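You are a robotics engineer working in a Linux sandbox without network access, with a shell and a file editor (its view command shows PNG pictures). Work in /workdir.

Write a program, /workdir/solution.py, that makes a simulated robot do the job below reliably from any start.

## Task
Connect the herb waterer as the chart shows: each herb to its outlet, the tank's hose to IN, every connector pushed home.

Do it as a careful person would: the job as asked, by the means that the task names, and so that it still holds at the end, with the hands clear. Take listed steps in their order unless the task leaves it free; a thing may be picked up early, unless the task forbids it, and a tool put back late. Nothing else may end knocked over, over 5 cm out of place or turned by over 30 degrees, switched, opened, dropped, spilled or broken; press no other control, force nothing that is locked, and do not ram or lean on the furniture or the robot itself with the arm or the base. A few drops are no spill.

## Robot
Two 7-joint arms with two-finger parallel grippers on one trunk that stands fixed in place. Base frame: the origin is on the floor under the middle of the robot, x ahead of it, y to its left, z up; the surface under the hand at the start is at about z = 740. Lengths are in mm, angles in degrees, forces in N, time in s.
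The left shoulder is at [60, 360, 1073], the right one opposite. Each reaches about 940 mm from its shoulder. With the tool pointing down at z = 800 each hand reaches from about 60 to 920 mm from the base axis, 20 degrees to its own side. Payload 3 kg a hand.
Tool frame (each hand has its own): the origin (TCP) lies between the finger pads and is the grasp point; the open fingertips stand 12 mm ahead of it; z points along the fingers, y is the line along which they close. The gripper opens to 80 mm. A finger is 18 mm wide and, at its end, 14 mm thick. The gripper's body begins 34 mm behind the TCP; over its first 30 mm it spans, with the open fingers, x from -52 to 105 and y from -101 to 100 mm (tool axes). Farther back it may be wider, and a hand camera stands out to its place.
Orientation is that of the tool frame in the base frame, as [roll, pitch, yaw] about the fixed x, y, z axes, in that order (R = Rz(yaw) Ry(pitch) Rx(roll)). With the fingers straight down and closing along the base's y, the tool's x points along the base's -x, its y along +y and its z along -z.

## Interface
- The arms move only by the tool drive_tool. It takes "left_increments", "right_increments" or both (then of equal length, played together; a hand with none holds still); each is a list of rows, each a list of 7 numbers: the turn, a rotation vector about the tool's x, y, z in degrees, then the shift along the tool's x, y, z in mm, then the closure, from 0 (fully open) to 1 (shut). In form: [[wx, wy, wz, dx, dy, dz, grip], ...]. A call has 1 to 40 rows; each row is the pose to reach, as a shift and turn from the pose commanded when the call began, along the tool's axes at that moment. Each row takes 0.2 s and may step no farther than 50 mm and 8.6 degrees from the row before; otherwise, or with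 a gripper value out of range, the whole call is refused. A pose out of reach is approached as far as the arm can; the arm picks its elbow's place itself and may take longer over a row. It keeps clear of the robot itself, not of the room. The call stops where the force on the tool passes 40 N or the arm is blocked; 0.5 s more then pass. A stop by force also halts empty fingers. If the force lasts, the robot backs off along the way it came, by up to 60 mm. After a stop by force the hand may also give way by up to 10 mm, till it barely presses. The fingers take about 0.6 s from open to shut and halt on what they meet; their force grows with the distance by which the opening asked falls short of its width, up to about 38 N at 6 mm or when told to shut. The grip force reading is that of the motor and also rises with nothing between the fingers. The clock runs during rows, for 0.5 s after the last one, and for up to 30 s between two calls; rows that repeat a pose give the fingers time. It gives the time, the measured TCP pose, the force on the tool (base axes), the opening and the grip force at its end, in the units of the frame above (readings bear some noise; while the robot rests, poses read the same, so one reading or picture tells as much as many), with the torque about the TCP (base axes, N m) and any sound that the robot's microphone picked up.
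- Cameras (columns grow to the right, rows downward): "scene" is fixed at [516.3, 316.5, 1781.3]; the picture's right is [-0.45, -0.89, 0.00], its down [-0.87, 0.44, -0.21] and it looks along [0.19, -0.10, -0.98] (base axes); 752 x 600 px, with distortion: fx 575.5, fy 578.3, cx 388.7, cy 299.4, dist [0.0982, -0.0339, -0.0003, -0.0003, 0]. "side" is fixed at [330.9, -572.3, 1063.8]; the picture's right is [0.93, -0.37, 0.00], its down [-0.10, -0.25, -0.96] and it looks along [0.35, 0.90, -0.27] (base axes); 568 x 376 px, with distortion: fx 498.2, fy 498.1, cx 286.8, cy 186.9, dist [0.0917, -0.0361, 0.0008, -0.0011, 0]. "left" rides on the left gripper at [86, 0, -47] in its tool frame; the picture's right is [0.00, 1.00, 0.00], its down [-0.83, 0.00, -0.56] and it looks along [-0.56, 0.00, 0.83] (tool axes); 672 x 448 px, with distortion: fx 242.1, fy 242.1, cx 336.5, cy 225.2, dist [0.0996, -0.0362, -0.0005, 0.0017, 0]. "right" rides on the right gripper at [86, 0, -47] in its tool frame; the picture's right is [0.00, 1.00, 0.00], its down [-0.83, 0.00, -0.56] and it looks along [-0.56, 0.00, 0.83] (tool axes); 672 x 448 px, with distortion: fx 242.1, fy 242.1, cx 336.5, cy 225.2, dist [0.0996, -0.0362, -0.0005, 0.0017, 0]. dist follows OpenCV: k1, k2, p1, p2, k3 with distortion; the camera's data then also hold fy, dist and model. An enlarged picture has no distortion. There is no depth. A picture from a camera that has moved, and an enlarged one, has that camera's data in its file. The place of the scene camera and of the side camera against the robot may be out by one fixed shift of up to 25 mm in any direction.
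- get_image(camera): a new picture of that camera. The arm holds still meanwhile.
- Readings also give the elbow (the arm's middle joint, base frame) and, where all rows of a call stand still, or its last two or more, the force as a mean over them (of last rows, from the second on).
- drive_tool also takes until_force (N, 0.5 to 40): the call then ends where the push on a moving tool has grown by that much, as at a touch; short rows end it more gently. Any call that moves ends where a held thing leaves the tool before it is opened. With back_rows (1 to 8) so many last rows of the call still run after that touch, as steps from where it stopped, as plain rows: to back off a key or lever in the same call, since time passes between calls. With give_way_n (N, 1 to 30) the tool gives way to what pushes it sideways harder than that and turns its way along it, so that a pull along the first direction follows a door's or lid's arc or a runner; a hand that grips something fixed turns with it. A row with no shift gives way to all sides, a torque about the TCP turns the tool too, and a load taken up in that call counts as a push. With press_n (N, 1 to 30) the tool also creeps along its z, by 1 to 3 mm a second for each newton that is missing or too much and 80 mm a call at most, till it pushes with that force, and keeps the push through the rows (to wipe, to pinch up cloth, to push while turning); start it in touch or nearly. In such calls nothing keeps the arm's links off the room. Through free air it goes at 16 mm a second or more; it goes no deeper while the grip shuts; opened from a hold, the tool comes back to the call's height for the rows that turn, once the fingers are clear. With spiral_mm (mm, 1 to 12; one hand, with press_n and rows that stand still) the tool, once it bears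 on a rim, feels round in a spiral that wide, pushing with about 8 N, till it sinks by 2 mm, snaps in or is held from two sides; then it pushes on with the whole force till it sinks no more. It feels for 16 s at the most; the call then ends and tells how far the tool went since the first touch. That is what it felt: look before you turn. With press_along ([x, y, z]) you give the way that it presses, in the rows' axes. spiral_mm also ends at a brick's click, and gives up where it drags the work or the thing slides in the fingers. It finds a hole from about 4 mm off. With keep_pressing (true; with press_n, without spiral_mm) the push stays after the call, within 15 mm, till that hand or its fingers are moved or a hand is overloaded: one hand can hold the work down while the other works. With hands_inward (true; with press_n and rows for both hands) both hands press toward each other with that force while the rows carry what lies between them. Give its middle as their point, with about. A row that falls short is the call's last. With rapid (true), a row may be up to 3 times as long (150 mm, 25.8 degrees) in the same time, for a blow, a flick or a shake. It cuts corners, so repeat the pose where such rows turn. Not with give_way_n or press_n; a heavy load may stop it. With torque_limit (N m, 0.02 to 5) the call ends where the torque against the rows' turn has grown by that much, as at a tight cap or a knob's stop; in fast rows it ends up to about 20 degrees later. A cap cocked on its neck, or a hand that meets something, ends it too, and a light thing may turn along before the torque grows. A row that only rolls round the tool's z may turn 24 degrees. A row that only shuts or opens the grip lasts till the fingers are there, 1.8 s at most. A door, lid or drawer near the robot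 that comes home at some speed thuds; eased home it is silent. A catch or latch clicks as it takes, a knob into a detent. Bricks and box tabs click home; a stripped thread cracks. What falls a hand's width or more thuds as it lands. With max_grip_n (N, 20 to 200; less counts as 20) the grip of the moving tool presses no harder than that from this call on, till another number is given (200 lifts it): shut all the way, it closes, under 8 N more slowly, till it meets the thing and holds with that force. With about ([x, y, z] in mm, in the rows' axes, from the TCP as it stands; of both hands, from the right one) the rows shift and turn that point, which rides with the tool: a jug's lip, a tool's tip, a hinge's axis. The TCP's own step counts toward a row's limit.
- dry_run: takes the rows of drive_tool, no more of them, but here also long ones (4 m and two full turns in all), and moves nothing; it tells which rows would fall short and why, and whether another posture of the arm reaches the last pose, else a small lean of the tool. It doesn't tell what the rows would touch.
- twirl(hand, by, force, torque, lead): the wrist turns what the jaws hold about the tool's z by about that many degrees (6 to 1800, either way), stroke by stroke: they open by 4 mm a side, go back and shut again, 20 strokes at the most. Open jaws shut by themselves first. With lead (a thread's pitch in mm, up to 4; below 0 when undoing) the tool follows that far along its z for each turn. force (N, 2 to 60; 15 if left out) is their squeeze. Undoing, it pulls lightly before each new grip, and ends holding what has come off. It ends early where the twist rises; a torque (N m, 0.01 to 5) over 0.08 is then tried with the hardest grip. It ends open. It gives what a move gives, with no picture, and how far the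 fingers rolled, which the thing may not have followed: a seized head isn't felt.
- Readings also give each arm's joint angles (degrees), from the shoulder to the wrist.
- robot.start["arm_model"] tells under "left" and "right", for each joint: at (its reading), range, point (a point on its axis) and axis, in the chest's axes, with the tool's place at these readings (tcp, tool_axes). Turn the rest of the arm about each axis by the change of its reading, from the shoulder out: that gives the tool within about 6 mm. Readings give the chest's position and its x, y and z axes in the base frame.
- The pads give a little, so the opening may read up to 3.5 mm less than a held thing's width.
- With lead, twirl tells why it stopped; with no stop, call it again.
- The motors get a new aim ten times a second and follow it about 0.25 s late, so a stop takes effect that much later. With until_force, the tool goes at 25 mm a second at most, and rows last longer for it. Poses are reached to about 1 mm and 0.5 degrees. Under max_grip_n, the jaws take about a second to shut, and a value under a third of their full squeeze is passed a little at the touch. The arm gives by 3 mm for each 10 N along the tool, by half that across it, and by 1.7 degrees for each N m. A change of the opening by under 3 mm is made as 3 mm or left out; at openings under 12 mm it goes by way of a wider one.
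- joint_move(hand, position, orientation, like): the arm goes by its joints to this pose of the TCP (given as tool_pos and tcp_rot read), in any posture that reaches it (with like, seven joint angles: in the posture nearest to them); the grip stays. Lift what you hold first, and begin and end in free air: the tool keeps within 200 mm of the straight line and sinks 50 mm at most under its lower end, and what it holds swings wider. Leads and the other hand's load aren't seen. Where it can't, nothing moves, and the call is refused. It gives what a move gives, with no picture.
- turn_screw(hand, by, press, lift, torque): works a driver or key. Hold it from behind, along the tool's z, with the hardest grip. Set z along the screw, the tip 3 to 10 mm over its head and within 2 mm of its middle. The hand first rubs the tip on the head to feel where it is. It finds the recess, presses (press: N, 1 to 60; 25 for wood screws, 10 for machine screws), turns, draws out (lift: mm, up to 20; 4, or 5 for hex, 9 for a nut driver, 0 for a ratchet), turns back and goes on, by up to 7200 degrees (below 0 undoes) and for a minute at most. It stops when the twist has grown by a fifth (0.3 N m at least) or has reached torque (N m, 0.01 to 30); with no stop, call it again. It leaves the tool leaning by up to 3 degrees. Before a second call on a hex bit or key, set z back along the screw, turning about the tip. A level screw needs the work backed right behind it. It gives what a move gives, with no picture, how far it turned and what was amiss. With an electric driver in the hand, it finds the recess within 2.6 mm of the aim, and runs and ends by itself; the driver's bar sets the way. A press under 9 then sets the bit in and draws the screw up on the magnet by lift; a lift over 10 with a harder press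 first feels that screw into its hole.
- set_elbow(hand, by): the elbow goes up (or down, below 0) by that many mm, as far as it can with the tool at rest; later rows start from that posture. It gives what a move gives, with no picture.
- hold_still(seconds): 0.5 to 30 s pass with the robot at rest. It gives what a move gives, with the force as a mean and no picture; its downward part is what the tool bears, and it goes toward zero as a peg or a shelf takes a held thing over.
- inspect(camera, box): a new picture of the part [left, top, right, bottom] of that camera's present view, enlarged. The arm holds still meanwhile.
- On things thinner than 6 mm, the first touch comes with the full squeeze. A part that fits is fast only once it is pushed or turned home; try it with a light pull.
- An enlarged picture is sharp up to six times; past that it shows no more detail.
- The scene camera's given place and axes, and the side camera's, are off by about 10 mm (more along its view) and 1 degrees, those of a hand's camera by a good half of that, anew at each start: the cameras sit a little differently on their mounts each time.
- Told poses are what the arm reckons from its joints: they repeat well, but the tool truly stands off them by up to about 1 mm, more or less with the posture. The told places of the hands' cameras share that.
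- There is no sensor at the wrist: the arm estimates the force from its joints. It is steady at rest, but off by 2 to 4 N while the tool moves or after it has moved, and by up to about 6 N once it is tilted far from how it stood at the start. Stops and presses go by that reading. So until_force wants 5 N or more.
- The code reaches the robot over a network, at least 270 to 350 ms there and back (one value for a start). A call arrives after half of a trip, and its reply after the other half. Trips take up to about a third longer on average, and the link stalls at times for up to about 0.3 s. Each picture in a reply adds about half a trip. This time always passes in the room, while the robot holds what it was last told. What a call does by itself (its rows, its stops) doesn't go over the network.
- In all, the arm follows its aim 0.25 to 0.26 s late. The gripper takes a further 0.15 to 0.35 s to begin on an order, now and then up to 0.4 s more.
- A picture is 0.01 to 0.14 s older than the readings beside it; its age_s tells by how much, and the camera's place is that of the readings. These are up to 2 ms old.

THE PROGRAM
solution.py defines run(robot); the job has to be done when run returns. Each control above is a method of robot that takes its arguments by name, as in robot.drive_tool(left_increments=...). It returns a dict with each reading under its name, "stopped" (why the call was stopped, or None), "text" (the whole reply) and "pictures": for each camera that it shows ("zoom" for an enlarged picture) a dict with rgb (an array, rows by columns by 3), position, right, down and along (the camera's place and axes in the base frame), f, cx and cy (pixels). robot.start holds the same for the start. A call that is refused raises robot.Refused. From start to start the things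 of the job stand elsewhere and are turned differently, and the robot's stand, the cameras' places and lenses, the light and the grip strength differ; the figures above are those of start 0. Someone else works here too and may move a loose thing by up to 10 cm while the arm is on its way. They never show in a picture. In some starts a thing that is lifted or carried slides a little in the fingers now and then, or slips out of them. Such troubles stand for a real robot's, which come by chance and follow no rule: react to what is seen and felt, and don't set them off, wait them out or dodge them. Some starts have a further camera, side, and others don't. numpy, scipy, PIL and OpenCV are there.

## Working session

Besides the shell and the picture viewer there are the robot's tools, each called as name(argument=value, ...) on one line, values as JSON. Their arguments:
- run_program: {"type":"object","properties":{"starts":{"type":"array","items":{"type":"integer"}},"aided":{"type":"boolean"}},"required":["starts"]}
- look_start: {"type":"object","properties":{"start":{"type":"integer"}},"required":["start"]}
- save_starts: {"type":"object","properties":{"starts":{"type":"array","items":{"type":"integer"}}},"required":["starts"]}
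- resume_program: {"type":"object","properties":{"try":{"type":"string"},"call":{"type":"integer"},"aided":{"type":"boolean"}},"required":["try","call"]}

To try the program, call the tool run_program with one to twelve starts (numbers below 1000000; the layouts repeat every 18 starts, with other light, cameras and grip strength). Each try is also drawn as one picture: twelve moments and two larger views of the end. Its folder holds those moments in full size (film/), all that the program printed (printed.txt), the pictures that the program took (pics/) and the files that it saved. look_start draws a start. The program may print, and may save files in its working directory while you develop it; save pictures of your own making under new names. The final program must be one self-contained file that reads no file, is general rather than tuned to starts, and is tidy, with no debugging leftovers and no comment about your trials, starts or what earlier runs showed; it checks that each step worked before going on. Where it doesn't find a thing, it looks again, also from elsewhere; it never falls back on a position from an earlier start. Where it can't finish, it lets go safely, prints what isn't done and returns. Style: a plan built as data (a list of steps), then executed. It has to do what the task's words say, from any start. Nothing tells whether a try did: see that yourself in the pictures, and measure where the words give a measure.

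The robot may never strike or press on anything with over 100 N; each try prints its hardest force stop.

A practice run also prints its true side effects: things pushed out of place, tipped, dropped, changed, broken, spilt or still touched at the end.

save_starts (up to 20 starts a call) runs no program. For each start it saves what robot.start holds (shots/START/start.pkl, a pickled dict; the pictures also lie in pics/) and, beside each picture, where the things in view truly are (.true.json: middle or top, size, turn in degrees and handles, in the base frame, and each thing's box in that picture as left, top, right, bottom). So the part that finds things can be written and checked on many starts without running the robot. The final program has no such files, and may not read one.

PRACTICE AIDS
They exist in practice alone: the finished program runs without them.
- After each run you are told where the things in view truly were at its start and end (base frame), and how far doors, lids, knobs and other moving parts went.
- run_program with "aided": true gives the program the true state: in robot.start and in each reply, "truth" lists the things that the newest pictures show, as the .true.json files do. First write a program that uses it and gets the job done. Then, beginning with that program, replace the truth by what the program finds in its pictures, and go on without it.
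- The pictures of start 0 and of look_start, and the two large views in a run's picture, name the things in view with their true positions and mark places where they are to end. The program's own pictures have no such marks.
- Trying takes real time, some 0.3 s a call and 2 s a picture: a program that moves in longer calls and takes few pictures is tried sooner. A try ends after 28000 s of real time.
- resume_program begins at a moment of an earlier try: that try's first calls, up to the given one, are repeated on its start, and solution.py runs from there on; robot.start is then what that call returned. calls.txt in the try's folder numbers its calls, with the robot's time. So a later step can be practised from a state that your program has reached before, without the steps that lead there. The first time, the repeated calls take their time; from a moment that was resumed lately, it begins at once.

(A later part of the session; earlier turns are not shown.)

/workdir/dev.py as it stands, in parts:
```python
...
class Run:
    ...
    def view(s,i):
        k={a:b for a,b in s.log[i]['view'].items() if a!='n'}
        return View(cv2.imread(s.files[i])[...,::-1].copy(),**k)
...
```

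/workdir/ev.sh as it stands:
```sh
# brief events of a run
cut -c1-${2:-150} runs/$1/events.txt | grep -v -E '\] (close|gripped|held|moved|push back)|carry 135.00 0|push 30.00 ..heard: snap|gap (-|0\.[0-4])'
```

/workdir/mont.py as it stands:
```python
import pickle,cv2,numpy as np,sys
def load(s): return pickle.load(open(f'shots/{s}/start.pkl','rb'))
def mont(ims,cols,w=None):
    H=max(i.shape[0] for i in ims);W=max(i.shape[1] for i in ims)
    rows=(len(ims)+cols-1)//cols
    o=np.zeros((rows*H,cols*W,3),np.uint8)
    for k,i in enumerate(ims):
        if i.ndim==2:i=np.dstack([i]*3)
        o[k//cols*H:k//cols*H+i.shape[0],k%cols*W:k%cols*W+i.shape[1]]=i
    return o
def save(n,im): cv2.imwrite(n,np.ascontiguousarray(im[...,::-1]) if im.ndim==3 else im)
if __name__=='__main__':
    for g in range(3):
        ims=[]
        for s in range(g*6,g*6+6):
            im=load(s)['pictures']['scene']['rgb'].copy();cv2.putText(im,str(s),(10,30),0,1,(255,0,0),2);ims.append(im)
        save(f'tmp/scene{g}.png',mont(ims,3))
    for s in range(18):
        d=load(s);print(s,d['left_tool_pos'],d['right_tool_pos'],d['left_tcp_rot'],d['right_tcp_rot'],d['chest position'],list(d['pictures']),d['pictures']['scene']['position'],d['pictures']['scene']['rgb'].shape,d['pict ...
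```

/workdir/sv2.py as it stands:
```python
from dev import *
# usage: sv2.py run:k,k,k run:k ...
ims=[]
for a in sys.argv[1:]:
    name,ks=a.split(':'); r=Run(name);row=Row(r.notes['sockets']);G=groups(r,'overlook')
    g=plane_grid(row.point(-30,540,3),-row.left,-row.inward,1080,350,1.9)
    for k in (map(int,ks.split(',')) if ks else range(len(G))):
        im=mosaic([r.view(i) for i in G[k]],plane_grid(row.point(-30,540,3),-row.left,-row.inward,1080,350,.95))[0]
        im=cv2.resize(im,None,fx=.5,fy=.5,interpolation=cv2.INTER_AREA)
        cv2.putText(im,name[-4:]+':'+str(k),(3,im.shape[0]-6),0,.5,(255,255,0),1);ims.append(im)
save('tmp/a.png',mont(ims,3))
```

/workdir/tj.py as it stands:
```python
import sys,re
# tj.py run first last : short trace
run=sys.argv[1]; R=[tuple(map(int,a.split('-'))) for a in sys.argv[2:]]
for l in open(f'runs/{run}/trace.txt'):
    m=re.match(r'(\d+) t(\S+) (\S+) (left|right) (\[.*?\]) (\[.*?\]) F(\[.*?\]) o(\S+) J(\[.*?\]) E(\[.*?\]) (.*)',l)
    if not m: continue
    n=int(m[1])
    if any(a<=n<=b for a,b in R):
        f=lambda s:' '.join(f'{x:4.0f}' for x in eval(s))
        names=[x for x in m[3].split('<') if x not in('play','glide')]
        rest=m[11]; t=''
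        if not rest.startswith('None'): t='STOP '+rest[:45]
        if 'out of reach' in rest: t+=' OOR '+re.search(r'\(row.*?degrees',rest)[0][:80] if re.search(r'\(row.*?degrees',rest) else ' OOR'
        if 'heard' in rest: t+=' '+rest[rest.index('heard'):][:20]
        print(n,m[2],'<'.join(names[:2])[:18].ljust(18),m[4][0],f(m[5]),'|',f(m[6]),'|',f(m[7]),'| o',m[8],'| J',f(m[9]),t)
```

```bash
cd /workdir; sh ev.sh 031_start113 150 | grep -v 'regrip\|push 33\|gap 0' | head -36; python sv2.py 031_start113:0,2,4,6,7,8,10,12,16
```

```text
[55 p31 t79] ORDER 308 [((4, 10), 68), ((8,), 42), ((1, 7), 70), ((0, 5), 204), ((2, 3), 226), ((6, 9), 166)]
[55 p31 t79] MOVE pot 5 to outlet 2 10 [  78.1 -245.3    7.5] 283 43 [23, 23, 37, 43, 48] 11 280.00
[55 p31 t79] rake [  63.5 -241.4   19.5] right
[68 p36 t106] ORDER 315 [((4, 10), 92), ((8,), 41), ((1, 7), 69), ((0, 5), 205), ((6, 9), 224), ((2, 3), 168)]
[68 p36 t106] MOVE pot 5 to outlet 2 10 [ 137.2 -243.7    7.5] 264 38 [43, 43, 38, 38, 75] 11 278.00
[68 p36 t106] relay 10 left 15.70 9.00 0.00 True [ 132.  -196.4   14.4] [ 145.  -180.     7.5] 264.24
[85 p41 t141] ORDER 271 [((4, 10), 70), ((8,), 42), ((1, 7), 91), ((0, 5), 207), ((2, 3), 226), ((6, 9), 169)]
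[85 p41 t141] MOVE pot 5 to outlet 2 10 [  78.1 -181.9    7.5] 267 49 [64, 64, 78, 49, 49] 11 280.00
[85 p41 t141] rake [  62.4 -177.9   19.5] right
[98 p46 t168] ORDER 239 [((4, 10), 169), ((8,), 41), ((1, 7), 90), ((0, 5), 207), ((6, 9), 224), ((2, 3), 82)]
[98 p46 t168] MOVE pot 5 to outlet 2 10 [ 153.7 -331.8    7.5] 280 80 [18, 70, 75, 80, 18] 11 279.00
[127 p57 t219] MOVE pot 5 to outlet 2 4 [172.2 163.3   7.6] 91 63 [63, 30, 65, 84, 30] 10 279.00
[157 p68 t276] ORDER 218 [((8,), 42), ((1, 7), 92), ((0, 5), 210), ((6, 9), 227), ((2, 3), 83)]
[157 p68 t276] MOVE the tank's hose t 8 [ 37.3 -49.    7.5] 87 None [87, 42, 42, 90] 9 280.00
[157 p68 t276] rake [ 28.1 -80.9  15.8] left
[169 p73 t299] ORDER 196 [((8,), 101), ((1, 7), 91), ((0, 5), 211), ((6, 9), 227), ((2, 3), 95)]
[169 p73 t299] MOVE the tank's hose t 8 [119.5 -51.6   7.5] 94 None [90, 50, 90, 50] 9 281.00
[199 p84 t353] ORDER 199 [((1, 7), 90), ((0, 5), 209), ((6, 9), 225), ((2, 3), 91)]
[199 p84 t353] MOVE pot 2 to outlet 5 7 [ 158.9 -180.8    7.5] 264 54 [90, 54, 90, 54] 8 279.00
[199 p84 t353] PRINT pot 2 to outlet 5 (from the left): there is no room to take the connector
[207 p89 t364] ORDER 202 [((1, 7), 90), ((0, 5), 209), ((6, 9), 225), ((2, 3), 91)]
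[207 p89 t364] MOVE pot 2 to outlet 5 7 [ 158.6 -181.4    7.5] 264 62 [90, 90, 62, 62] 8 279.00
[207 p89 t364] PRINT pot 2 to outlet 5 (from the left): there is no room to take the connector
[215 p94 t374] ORDER 202 [((1, 7), 93), ((0, 5), 209), ((6, 9), 225), ((2, 3), 91)]
[215 p94 t374] MOVE pot 2 to outlet 5 7 [ 158.6 -181.4    7.5] 264 62 [90, 90, 62, 62] 8 279.00
[215 p94 t374] PRINT pot 2 to outlet 5 (from the left): there is no room to take the connector
[223 p99 t384] ORDER 202 [((1, 7), 90), ((0, 5), 209), ((6, 9), 225), ((2, 3), 91)]
[223 p99 t384] MOVE pot 2 to outlet 5 7 [ 158.6 -181.4    7.5] 264 62 [90, 90, 62, 62] 8 279.00
[223 p99 t384] PRINT pot 2 to outlet 5 (from the left): there is no room to take the connector
[231 p104 t394] ORDER 137 [((0, 5), 209), ((2, 3), 225), ((6, 9), 93)]
[231 p104 t394] MOVE pot 1 to outlet 3 0 [221.1 333.4   7.5] 91 90 [90, 62, 90, 62] 8 279.00
[265 p115 t461] MOVE pot 1 to outlet 3 5 [ 183.6 -131.7    7.6] 271 37 [37, 82, 37, 42] 7 280.00
[294 p126 t514] ORDER 210 [((1, 7), 91), ((6, 9), 229), ((2, 3), 93)]
[294 p126 t514] MOVE pot 2 to outlet 5 7 [ 160.1 -181.3    7.5] 264 49 [90, 49, 49] 6 280.00
[294 p126 t514] PRINT pot 2 to outlet 5 (from the left): there is no room to take the connector
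[302 p131 t524] ORDER 212 [((1, 7), 91), ((6, 9), 229), ((2, 3), 93)]
```

View /workdir/tmp/a.png

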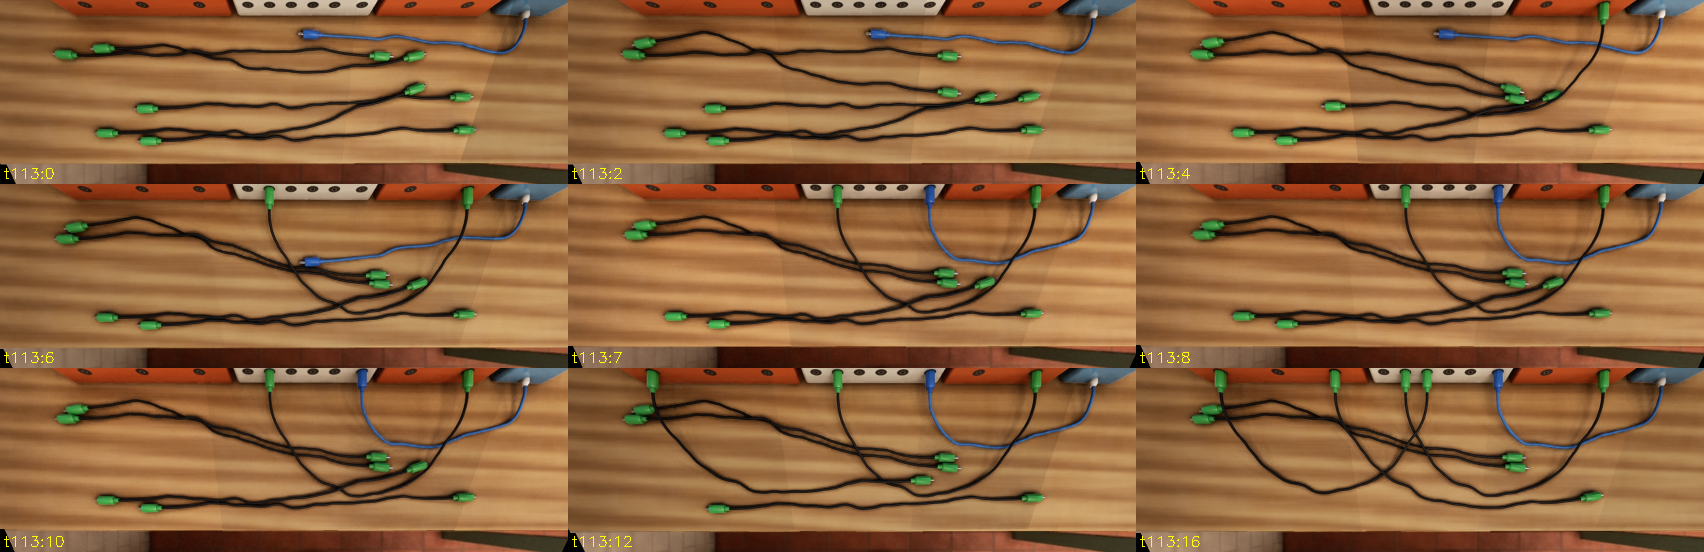

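```bash
cd /workdir && grep -n "not stayed" runs/031_start109/events.txt | cut -c1-60; awk 'NR>=1' runs/031_start109/events.txt | grep -E '^\[' | grep -v 'carry 135\|gripped' | sed -n '1,200p' | cut -c1-175 | grep -E 'MOVE|PRINT|relay|rake|gap [1-9N]|spiral|moved|push back|push 30.00 \[\]' | head -60
```

```text
118:[477 p181 t866] PRINT pot 2 to outlet 5 (from the left):
179:[688 p257 t1223] PRINT pot 2 to outlet 5 (from the left)
[58 p31 t89] push back [0, 1, 2] 1 [22.8 19.5 16.1] left [ 43.4 248.2  43.9] [-0.2 32.8  0.1] F[1.4 0.5 0. ] o0.0
[67 p36 t102] moved [0, 1, 2] [24.9 21.4 18.   2.3  2.2  2.2]
[67 p36 t102] MOVE pot 5 to outlet 2 10 [ 119.  -343.1    7.5] 266 90 [90, 90, 90, 90, 90] 11 279.00
[67 p36 t102] relay None left 20.50 3.00 0.00 False [ 260.5 -133.3   20.7] [ 215.  -160.     7.5] 253.44
[86 p43 t136] MOVE pot 5 to outlet 2 10 [ 118.4 -343.     7.5] 266 90 [90, 90, 90, 90, 90] 11 279.00
[115 p54 t188] MOVE pot 5 to outlet 2 4 [ 85.5 161.1   7.5] 78 78 [78, 85, 88, 90, 78] 10 279.00
[115 p54 t188] rake [ 70.8 157.2  19.5] left
[127 p59 t211] MOVE pot 5 to outlet 2 4 [138.7 170.2   7.6] 92 84 [84, 90, 90, 90, 84] 10 279.00
[155 p70 t261] MOVE pot 3 to outlet 1 2 [215.9 219.1   7.6] 86 90 [90, 90, 90, 90] 9 279.00
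[188 p81 t324] MOVE pot 3 to outlet 1 3 [ 244.6 -320.4    7.5] 270 54 [54, 75, 54, 90] 8 279.00
[217 p92 t374] MOVE pot 1 to outlet 3 0 [181.  246.3   7.6] 90 90 [90, 90, 90] 7 280.00
[246 p103 t425] MOVE pot 1 to outlet 3 5 [ 211.5 -142.2    7.6] 266 15 [15, 15, 39] 6 280.00
[246 p103 t425] relay 5 left 15.70 9.00 0.00 True [160.8 149.8  14.4] [165.  -90.    7.5] 266.48
[263 p108 t460] MOVE pot 1 to outlet 3 5 [ 213.2 -142.9    7.6] 261 22 [22, 22, 48] 6 279.00
[263 p108 t460] relay 5 left 15.70 9.00 0.00 True [165.8  38.9  14.4] [195.  -90.    7.5] 261.20
[279 p113 t491] MOVE pot 1 to outlet 3 5 [ 208.7 -119.     7.5] 263 3 [3, 3, 10] 6 279.00
[279 p113 t491] relay 5 left 15.70 9.00 0.00 True [168.9 290.4  14.4] [145.  -70.    7.5] 262.93
[296 p118 t528] MOVE pot 1 to outlet 3 5 [198.8 -83.    7.6] 264 19 [19, 19, 36] 6 280.00
[324 p129 t577] MOVE the tank's hose t 8 [ 67.2 -57.    7.5] 89 None [56, 56] 5 279.00
[324 p129 t577] rake [ 51.7 -61.   19.5] left
[336 p134 t599] MOVE the tank's hose t 8 [140.6 -68.4   7.5] 112 None [83, 83] 5 279.00
[355 p139 t641] push 30.00 [] [-0.4  0.2 -1. ] -0.60 [-2.3  0.1 -0.2] [0.  0.2 0. ]
[359 p140 t647] gap 4.82 [-0.2 -0.   0. ]
[374 p146 t670] MOVE pot 2 to outlet 5 7 [ 228.9 -145.7    7.5] 252 90 [90, 90] 4 280.00
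[374 p146 t670] relay 7 left 20.50 -4.00 0.00 False [ 230.1 -149.6   20.5] [ 185.  -150.     7.5] 252.12
[394 p153 t704] MOVE pot 4 to outlet 4 9 [ 231.2 -115.1    7.6] 253 90 [90, 90] 4 279.00
[423 p164 t755] MOVE pot 4 to outlet 4 6 [182.6 259.9   7.5] 88 65 [65, 65] 3 279.00
[452 p175 t804] MOVE pot 2 to outlet 5 7 [ 194.5 -158.9    7.6] 253 90 [90] 2 279.00
[471 p180 t844] push 30.00 [] [-6.2 -0.4 -3.9] -1.24 [ 1.1 -0.8  0.7] [-0.   0.1  0.2]
[472 p180 t855] spiral [-2.9  0.8 -9.7] clock: 855.3
[477 p181 t866] gap 12.38 [-0.4  1.2  0. ]
[477 p181 t866] PRINT pot 2 to outlet 5 (from the left): the connector has not stayed in its socket
[485 p186 t872] MOVE pot 2 to outlet 5 7 [  7.6 -93.7   7.5] -2 90 [90] 2 279.00
[485 p186 t872] relay 7 left 15.70 9.00 0.00 True [ 62.3 -90.4  14.4] [ 115.  -140.     7.5] -1.73
[490 p186 t886] PRINT pot 2 to outlet 5 (from the left): the left hand's opening of 0.0 mm shows a bad grip
[499 p191 t894] MOVE pot 2 to outlet 5 7 [  7.5 -93.8   7.5] -2 90 [90] 2 279.00
[499 p191 t894] relay 7 left 15.70 9.00 0.00 True [ 72.  -88.8  14.4] [ 115.  -140.     7.5] -2.24
[505 p191 t909] PRINT pot 2 to outlet 5 (from the left): the left hand's opening of 0.0 mm shows a bad grip
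[514 p196 t918] MOVE pot 2 to outlet 5 7 [ 12.7 -93.7   7.5] 192 90 [90] 2 279.00
[514 p196 t918] PRINT pot 2 to outlet 5 (from the left): there is no room to take the connector
[554 p210 t989] MOVE pot 2 to outlet 5 7 [  7.7 -94.1   7.5] -3 90 [90] 2 279.00
[554 p210 t989] relay 7 left 15.70 9.00 0.00 True [ 62.5 -90.7  14.4] [ 115.  -140.     7.5] -2.81
[560 p210 t1004] PRINT pot 2 to outlet 5 (from the left): the left hand's opening of 0.0 mm shows a bad grip
[569 p215 t1012] MOVE pot 2 to outlet 5 7 [  8.1 -94.4   7.5] -2 90 [90] 2 280.00
[569 p215 t1012] relay 7 left 15.70 9.00 0.00 True [ 68.8 -90.7  14.4] [ 115.  -140.     7.5] -1.75
[575 p215 t1027] PRINT pot 2 to outlet 5 (from the left): the left hand's opening of 0.0 mm shows a bad grip
[584 p220 t1036] MOVE pot 2 to outlet 5 7 [  7.5 -94.    7.5] -2 90 [90] 2 279.00
[584 p220 t1036] relay 7 left 15.70 9.00 0.00 True [ 78.3 -87.7  14.4] [ 115.  -140.     7.5] -1.61
[600 p225 t1063] MOVE pot 2 to outlet 5 1 [116.9 294.    7.5] 79 90 [90] 2 279.00
[628 p236 t1110] MOVE pot 2 to outlet 5 7 [  78.7 -220.6    7.5] 301 90 [90] 1 280.00
[628 p236 t1110] rake [  91.3 -184.9   15.8] right
[642 p241 t1135] moved [3, 4, 5, 6, 7, 8] [  7.2  -1.7 -10.6 -19.4 -28.2 -39.5   1.4   2.4   3.4   4.4   5.4   6.7]
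[646 p241 t1149] push back [3, 4, 5, 6, 7, 8] 7 [ 0.   8.  16.  23.8 31.6 41.7] left [ 55.8 -86.5  44.2] [-1.3 32.8 -0.3] F[ 0.1 -0.1 -0.4] o0.0
[655 p246 t1160] moved [3, 4, 5, 6, 7, 8] [-4.1  1.1  6.4 11.6 16.8 23.4 -2.8 -3.7 -4.6 -5.4 -6.3 -7.3]
[658 p246 t1169] push back [3, 4, 5, 6, 7, 8] 7 [-3.1  0.3  3.7  7.  10.2 14.5] left [ 34.9 -89.4  44.6] [-0.4 33.1  0.3] F[ 1.   0.4 -0.2] o0.0
[667 p251 t1182] moved [3, 4, 5, 6, 7, 8] [-2.3  1.   4.3  7.6 10.9 15.1 -2.1 -2.2 -2.4 -2.5 -2.7 -2.9]
[667 p251 t1182] MOVE pot 2 to outlet 5 7 [ 124.1 -225.4    7.5] 288 90 [90] 1 280.00
[684 p256 t1217] push 30.00 [] [-3.1 -0.7 -5.4] -1.42 [-0.1  0.2 -1.1] [-0.2 -0.1  0.2]
[688 p257 t1223] gap 11.41 [-1.1 -4.2  0. ]
[688 p257 t1223] PRINT pot 2 to outlet 5 (from the left): the connector has not stayed in its socket
```

```bash
cd /workdir && python sv2.py 031_start109:0,4,8,12,14,16,18,20,22,24,26,30
```

```text
(no output)
```

View /workdir/tmp/a.png

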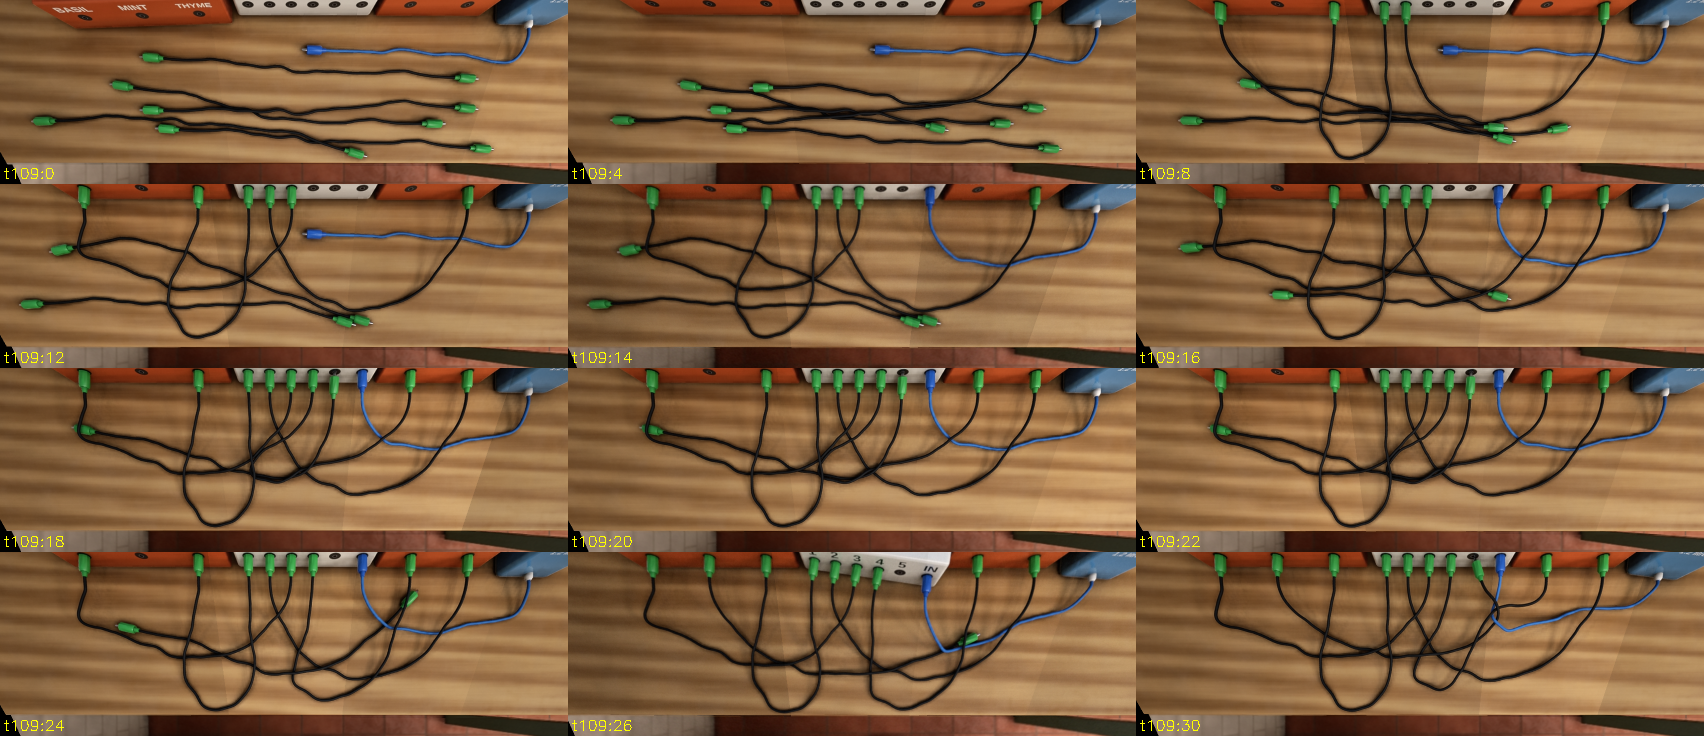

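```bash
cd /workdir; grep -E '^\[(45[2-9]|46[0-9]|47[0-7]|66[7-9]|67[0-9]|68[0-8]) ' runs/031_start109/events.txt | cut -c1-200; grep -A12 'spiral' runs/031_start109/events.txt | grep -v '^\[' | cut -c1-250 | head -14; python tj.py 031_start109 461-476 | cut -c1-150; python tj.py 031_start109 677-687 | cut -c1-150; python - <<'E'
from dev import *
r=Run('031_start109')
ims=[cv2.resize(r.view(i).rgb,(560,373)) for i in (177,178,179,180,253,254,255,256)]
save('tmp/a.png',mont(ims,4))
E
```

```text
[452 p175 t804] ORDER 90 [((1, 7), 126)]
[452 p175 t804] MOVE pot 2 to outlet 5 7 [ 194.5 -158.9    7.6] 253 90 [90] 2 279.00
[457 p177 t815] close [ 194.5 -159.4    8.8] 255.19 -2.28 0.79
[461 p177 t823] gripped left [ 192.2 -152.    21.6] [-104.8   28.    -0.3] F[ 0.2  0.6 -1. ] o14.1
[462 p177 t825] carry 135.00 0
[467 p180 t832] held [-0.   0.1  0.1] 0.00 -0.94 0.12 0.81 box [ 0.8 -0.1 -0.3] 0.15
[471 p180 t844] push 30.00 [] [-6.2 -0.4 -3.9] -1.24 [ 1.1 -0.8  0.7] [-0.   0.1  0.2]
[472 p180 t855] spiral [-2.9  0.8 -9.7] clock: 855.3
[473 p180 t860] push 28.00 [] [ -1.4   0.6 -11.4] -3.24 [-0.4 -0.5 -1.8] [-0.1  0.3  0.4]
[477 p181 t866] gap 12.38 [-0.4  1.2  0. ]
[477 p181 t866] PRINT pot 2 to outlet 5 (from the left): the connector has not stayed in its socket
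[667 p251 t1182] moved [3, 4, 5, 6, 7, 8] [-2.3  1.   4.3  7.6 10.9 15.1 -2.1 -2.2 -2.4 -2.5 -2.7 -2.9]
[667 p251 t1182] MOVE pot 2 to outlet 5 7 [ 124.1 -225.4    7.5] 288 90 [90] 1 280.00
[672 p253 t1192] close [ 125.  -226.3    8.2] 290.21 -0.02 0.68
[675 p253 t1198] gripped left [ 125.3 -219.3   22.8] [-69.9  28.    0.6] F[2.1 0.3 4.6] o14.1
[676 p253 t1200] carry 135.00 0
[681 p256 t1206] held [0.  0.3 1.5] 1.34 3.38 0.08 0.72 box [-0.1 -0.6 -0.2] -0.02
[684 p256 t1217] push 30.00 [] [-3.1 -0.7 -5.4] -1.42 [-0.1  0.2 -1.1] [-0.2 -0.1  0.2]
[688 p257 t1223] gap 11.41 [-1.1 -4.2  0. ]
[688 p257 t1223] PRINT pot 2 to outlet 5 (from the left): the connector has not stayed in its socket
left_tool_pos: [656.4, 47.1, 782.4]
left_tcp_rot: [179.7, 28.6, 179.2]
left_force: [-0.8, 0.7, -1.0]
left_mean force: [-7.57, -0.01, 0.56]
left_moment: [-0.2, 0.12, 0.36]
left_opening: 14.1
left_finger_force: 36.1
left_joint angles: [67.8, 53.7, -34.6, 108.0, 54.8, 6.9, -4.0]
left_elbow
461 823.0 set_opening<take   l  488  -14  762 | -180   28   75 |    0    1   -1 | o 14.1 | J    8   40   31  124   34   14 -106 
462 825.1 move<carry         l  487  -14  820 | -180   28   75 |    0   -0   -2 | o 14.1 | J    6   30   32  128   34   20 -102 
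463 829.9 move<carry         l  619   14  822 |  180   30  180 |    1   -0   -2 | o 14.1 | J   81   51  -43  114   55    9    2 
465 832.4 move<sight         l  618   78  823 | -180   30 -180 |    2   -0   -0 | o 14.1 | J   72   44  -36  120   60    2  -10 
468 835.9 plug<advance       l  645   46  792 |  180   31  180 |    1    0   -1 | o 14.1 | J   70   52  -35  111   58    4   -6 
469 837.3 move<settle        l  647   46  792 | -180   32 -180 |    0   -0   -0 | o 14.1 | J   71   53  -36  110   58    3   -5 
470 838.8 settle<plug        l  647   46  792 |  180   31 -180 |    0    0   -1 | o 14.1 | J   71   53  -36  110   58    4   -4 
471 843.5 shift<push         l  653   46  788 |  180   30 -180 |    1   -1    1 | o 14.1 | J   70   54  -36  109   57    6   -3 STOP stopped in row 19
472 855.3 shift<plug         l  656   47  782 |  180   29  179 |   -1    1   -1 | o 14.1 | J   68   54  -35  108   55    7   -4 STOP stopped in row 3 
473 859.9 shift<push         l  658   47  781 |  180   28  179 |   -0   -0   -2 | o 14.1 | J   68   54  -35  108   54    8   -3 STOP stopped in row 18
474 861.7 set_opening<releas l  658   47  783 |  180   29  179 |    1   -0   -1 | o 22.0 | J   68   54  -35  108   54    7   -4 
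475 863.7 release<plug       l  654   47  808 |  180   29  179 |    0    0    0 | o 22.0 | J   70   51  -38  110   53    9   -2 
476 865.8 gap_at<seat        l  623   48  875 | -180   10 -180 |    0    1   -1 | o 22.0 | J   77   42  -50  111   42   38    5 
677 1204.0 move<carry         l  620   11  825 |  180   28  180 |    1    0   -2 | o 14.1 | J   78   49  -41  114   47   10    8 
679 1206.4 move<sight         l  620   75  825 | -180   28  180 |   -1   -1    0 | o 14.1 | J   70   42  -35  120   51    4   -4 
682 1209.9 plug<advance       l  646   42  793 |  180   25  180 |    0    2   -0 | o 14.1 | J   69   51  -36  110   49   12    1 
683 1211.4 move<settle        l  650   42  793 | -180   24  180 |   -0   -1    1 | o 14.1 | J   68   51  -35  109   50   12    0 
684 1217.0 shift<push         l  658   41  788 | -180   23  179 |   -0    0   -1 | o 14.1 | J   66   52  -35  107   48   14    1 STOP stopped in row 2
685 1218.9 set_opening<releas l  658   42  788 | -180   23  179 |    0    0   -1 | o 22.0 | J   66   52  -35  107   48   14    1 
686 1220.8 release<plug       l  654   42  813 | -180   23  179 |    1    1   -1 | o 22.0 | J   69   49  -38  109   46   16    2 
687 1222.7 gap_at<seat        l  623   42  874 |  180   10  180 |   -0    2   -2 | o 22.0 | J   75   40  -47  110   38   37    7 
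```

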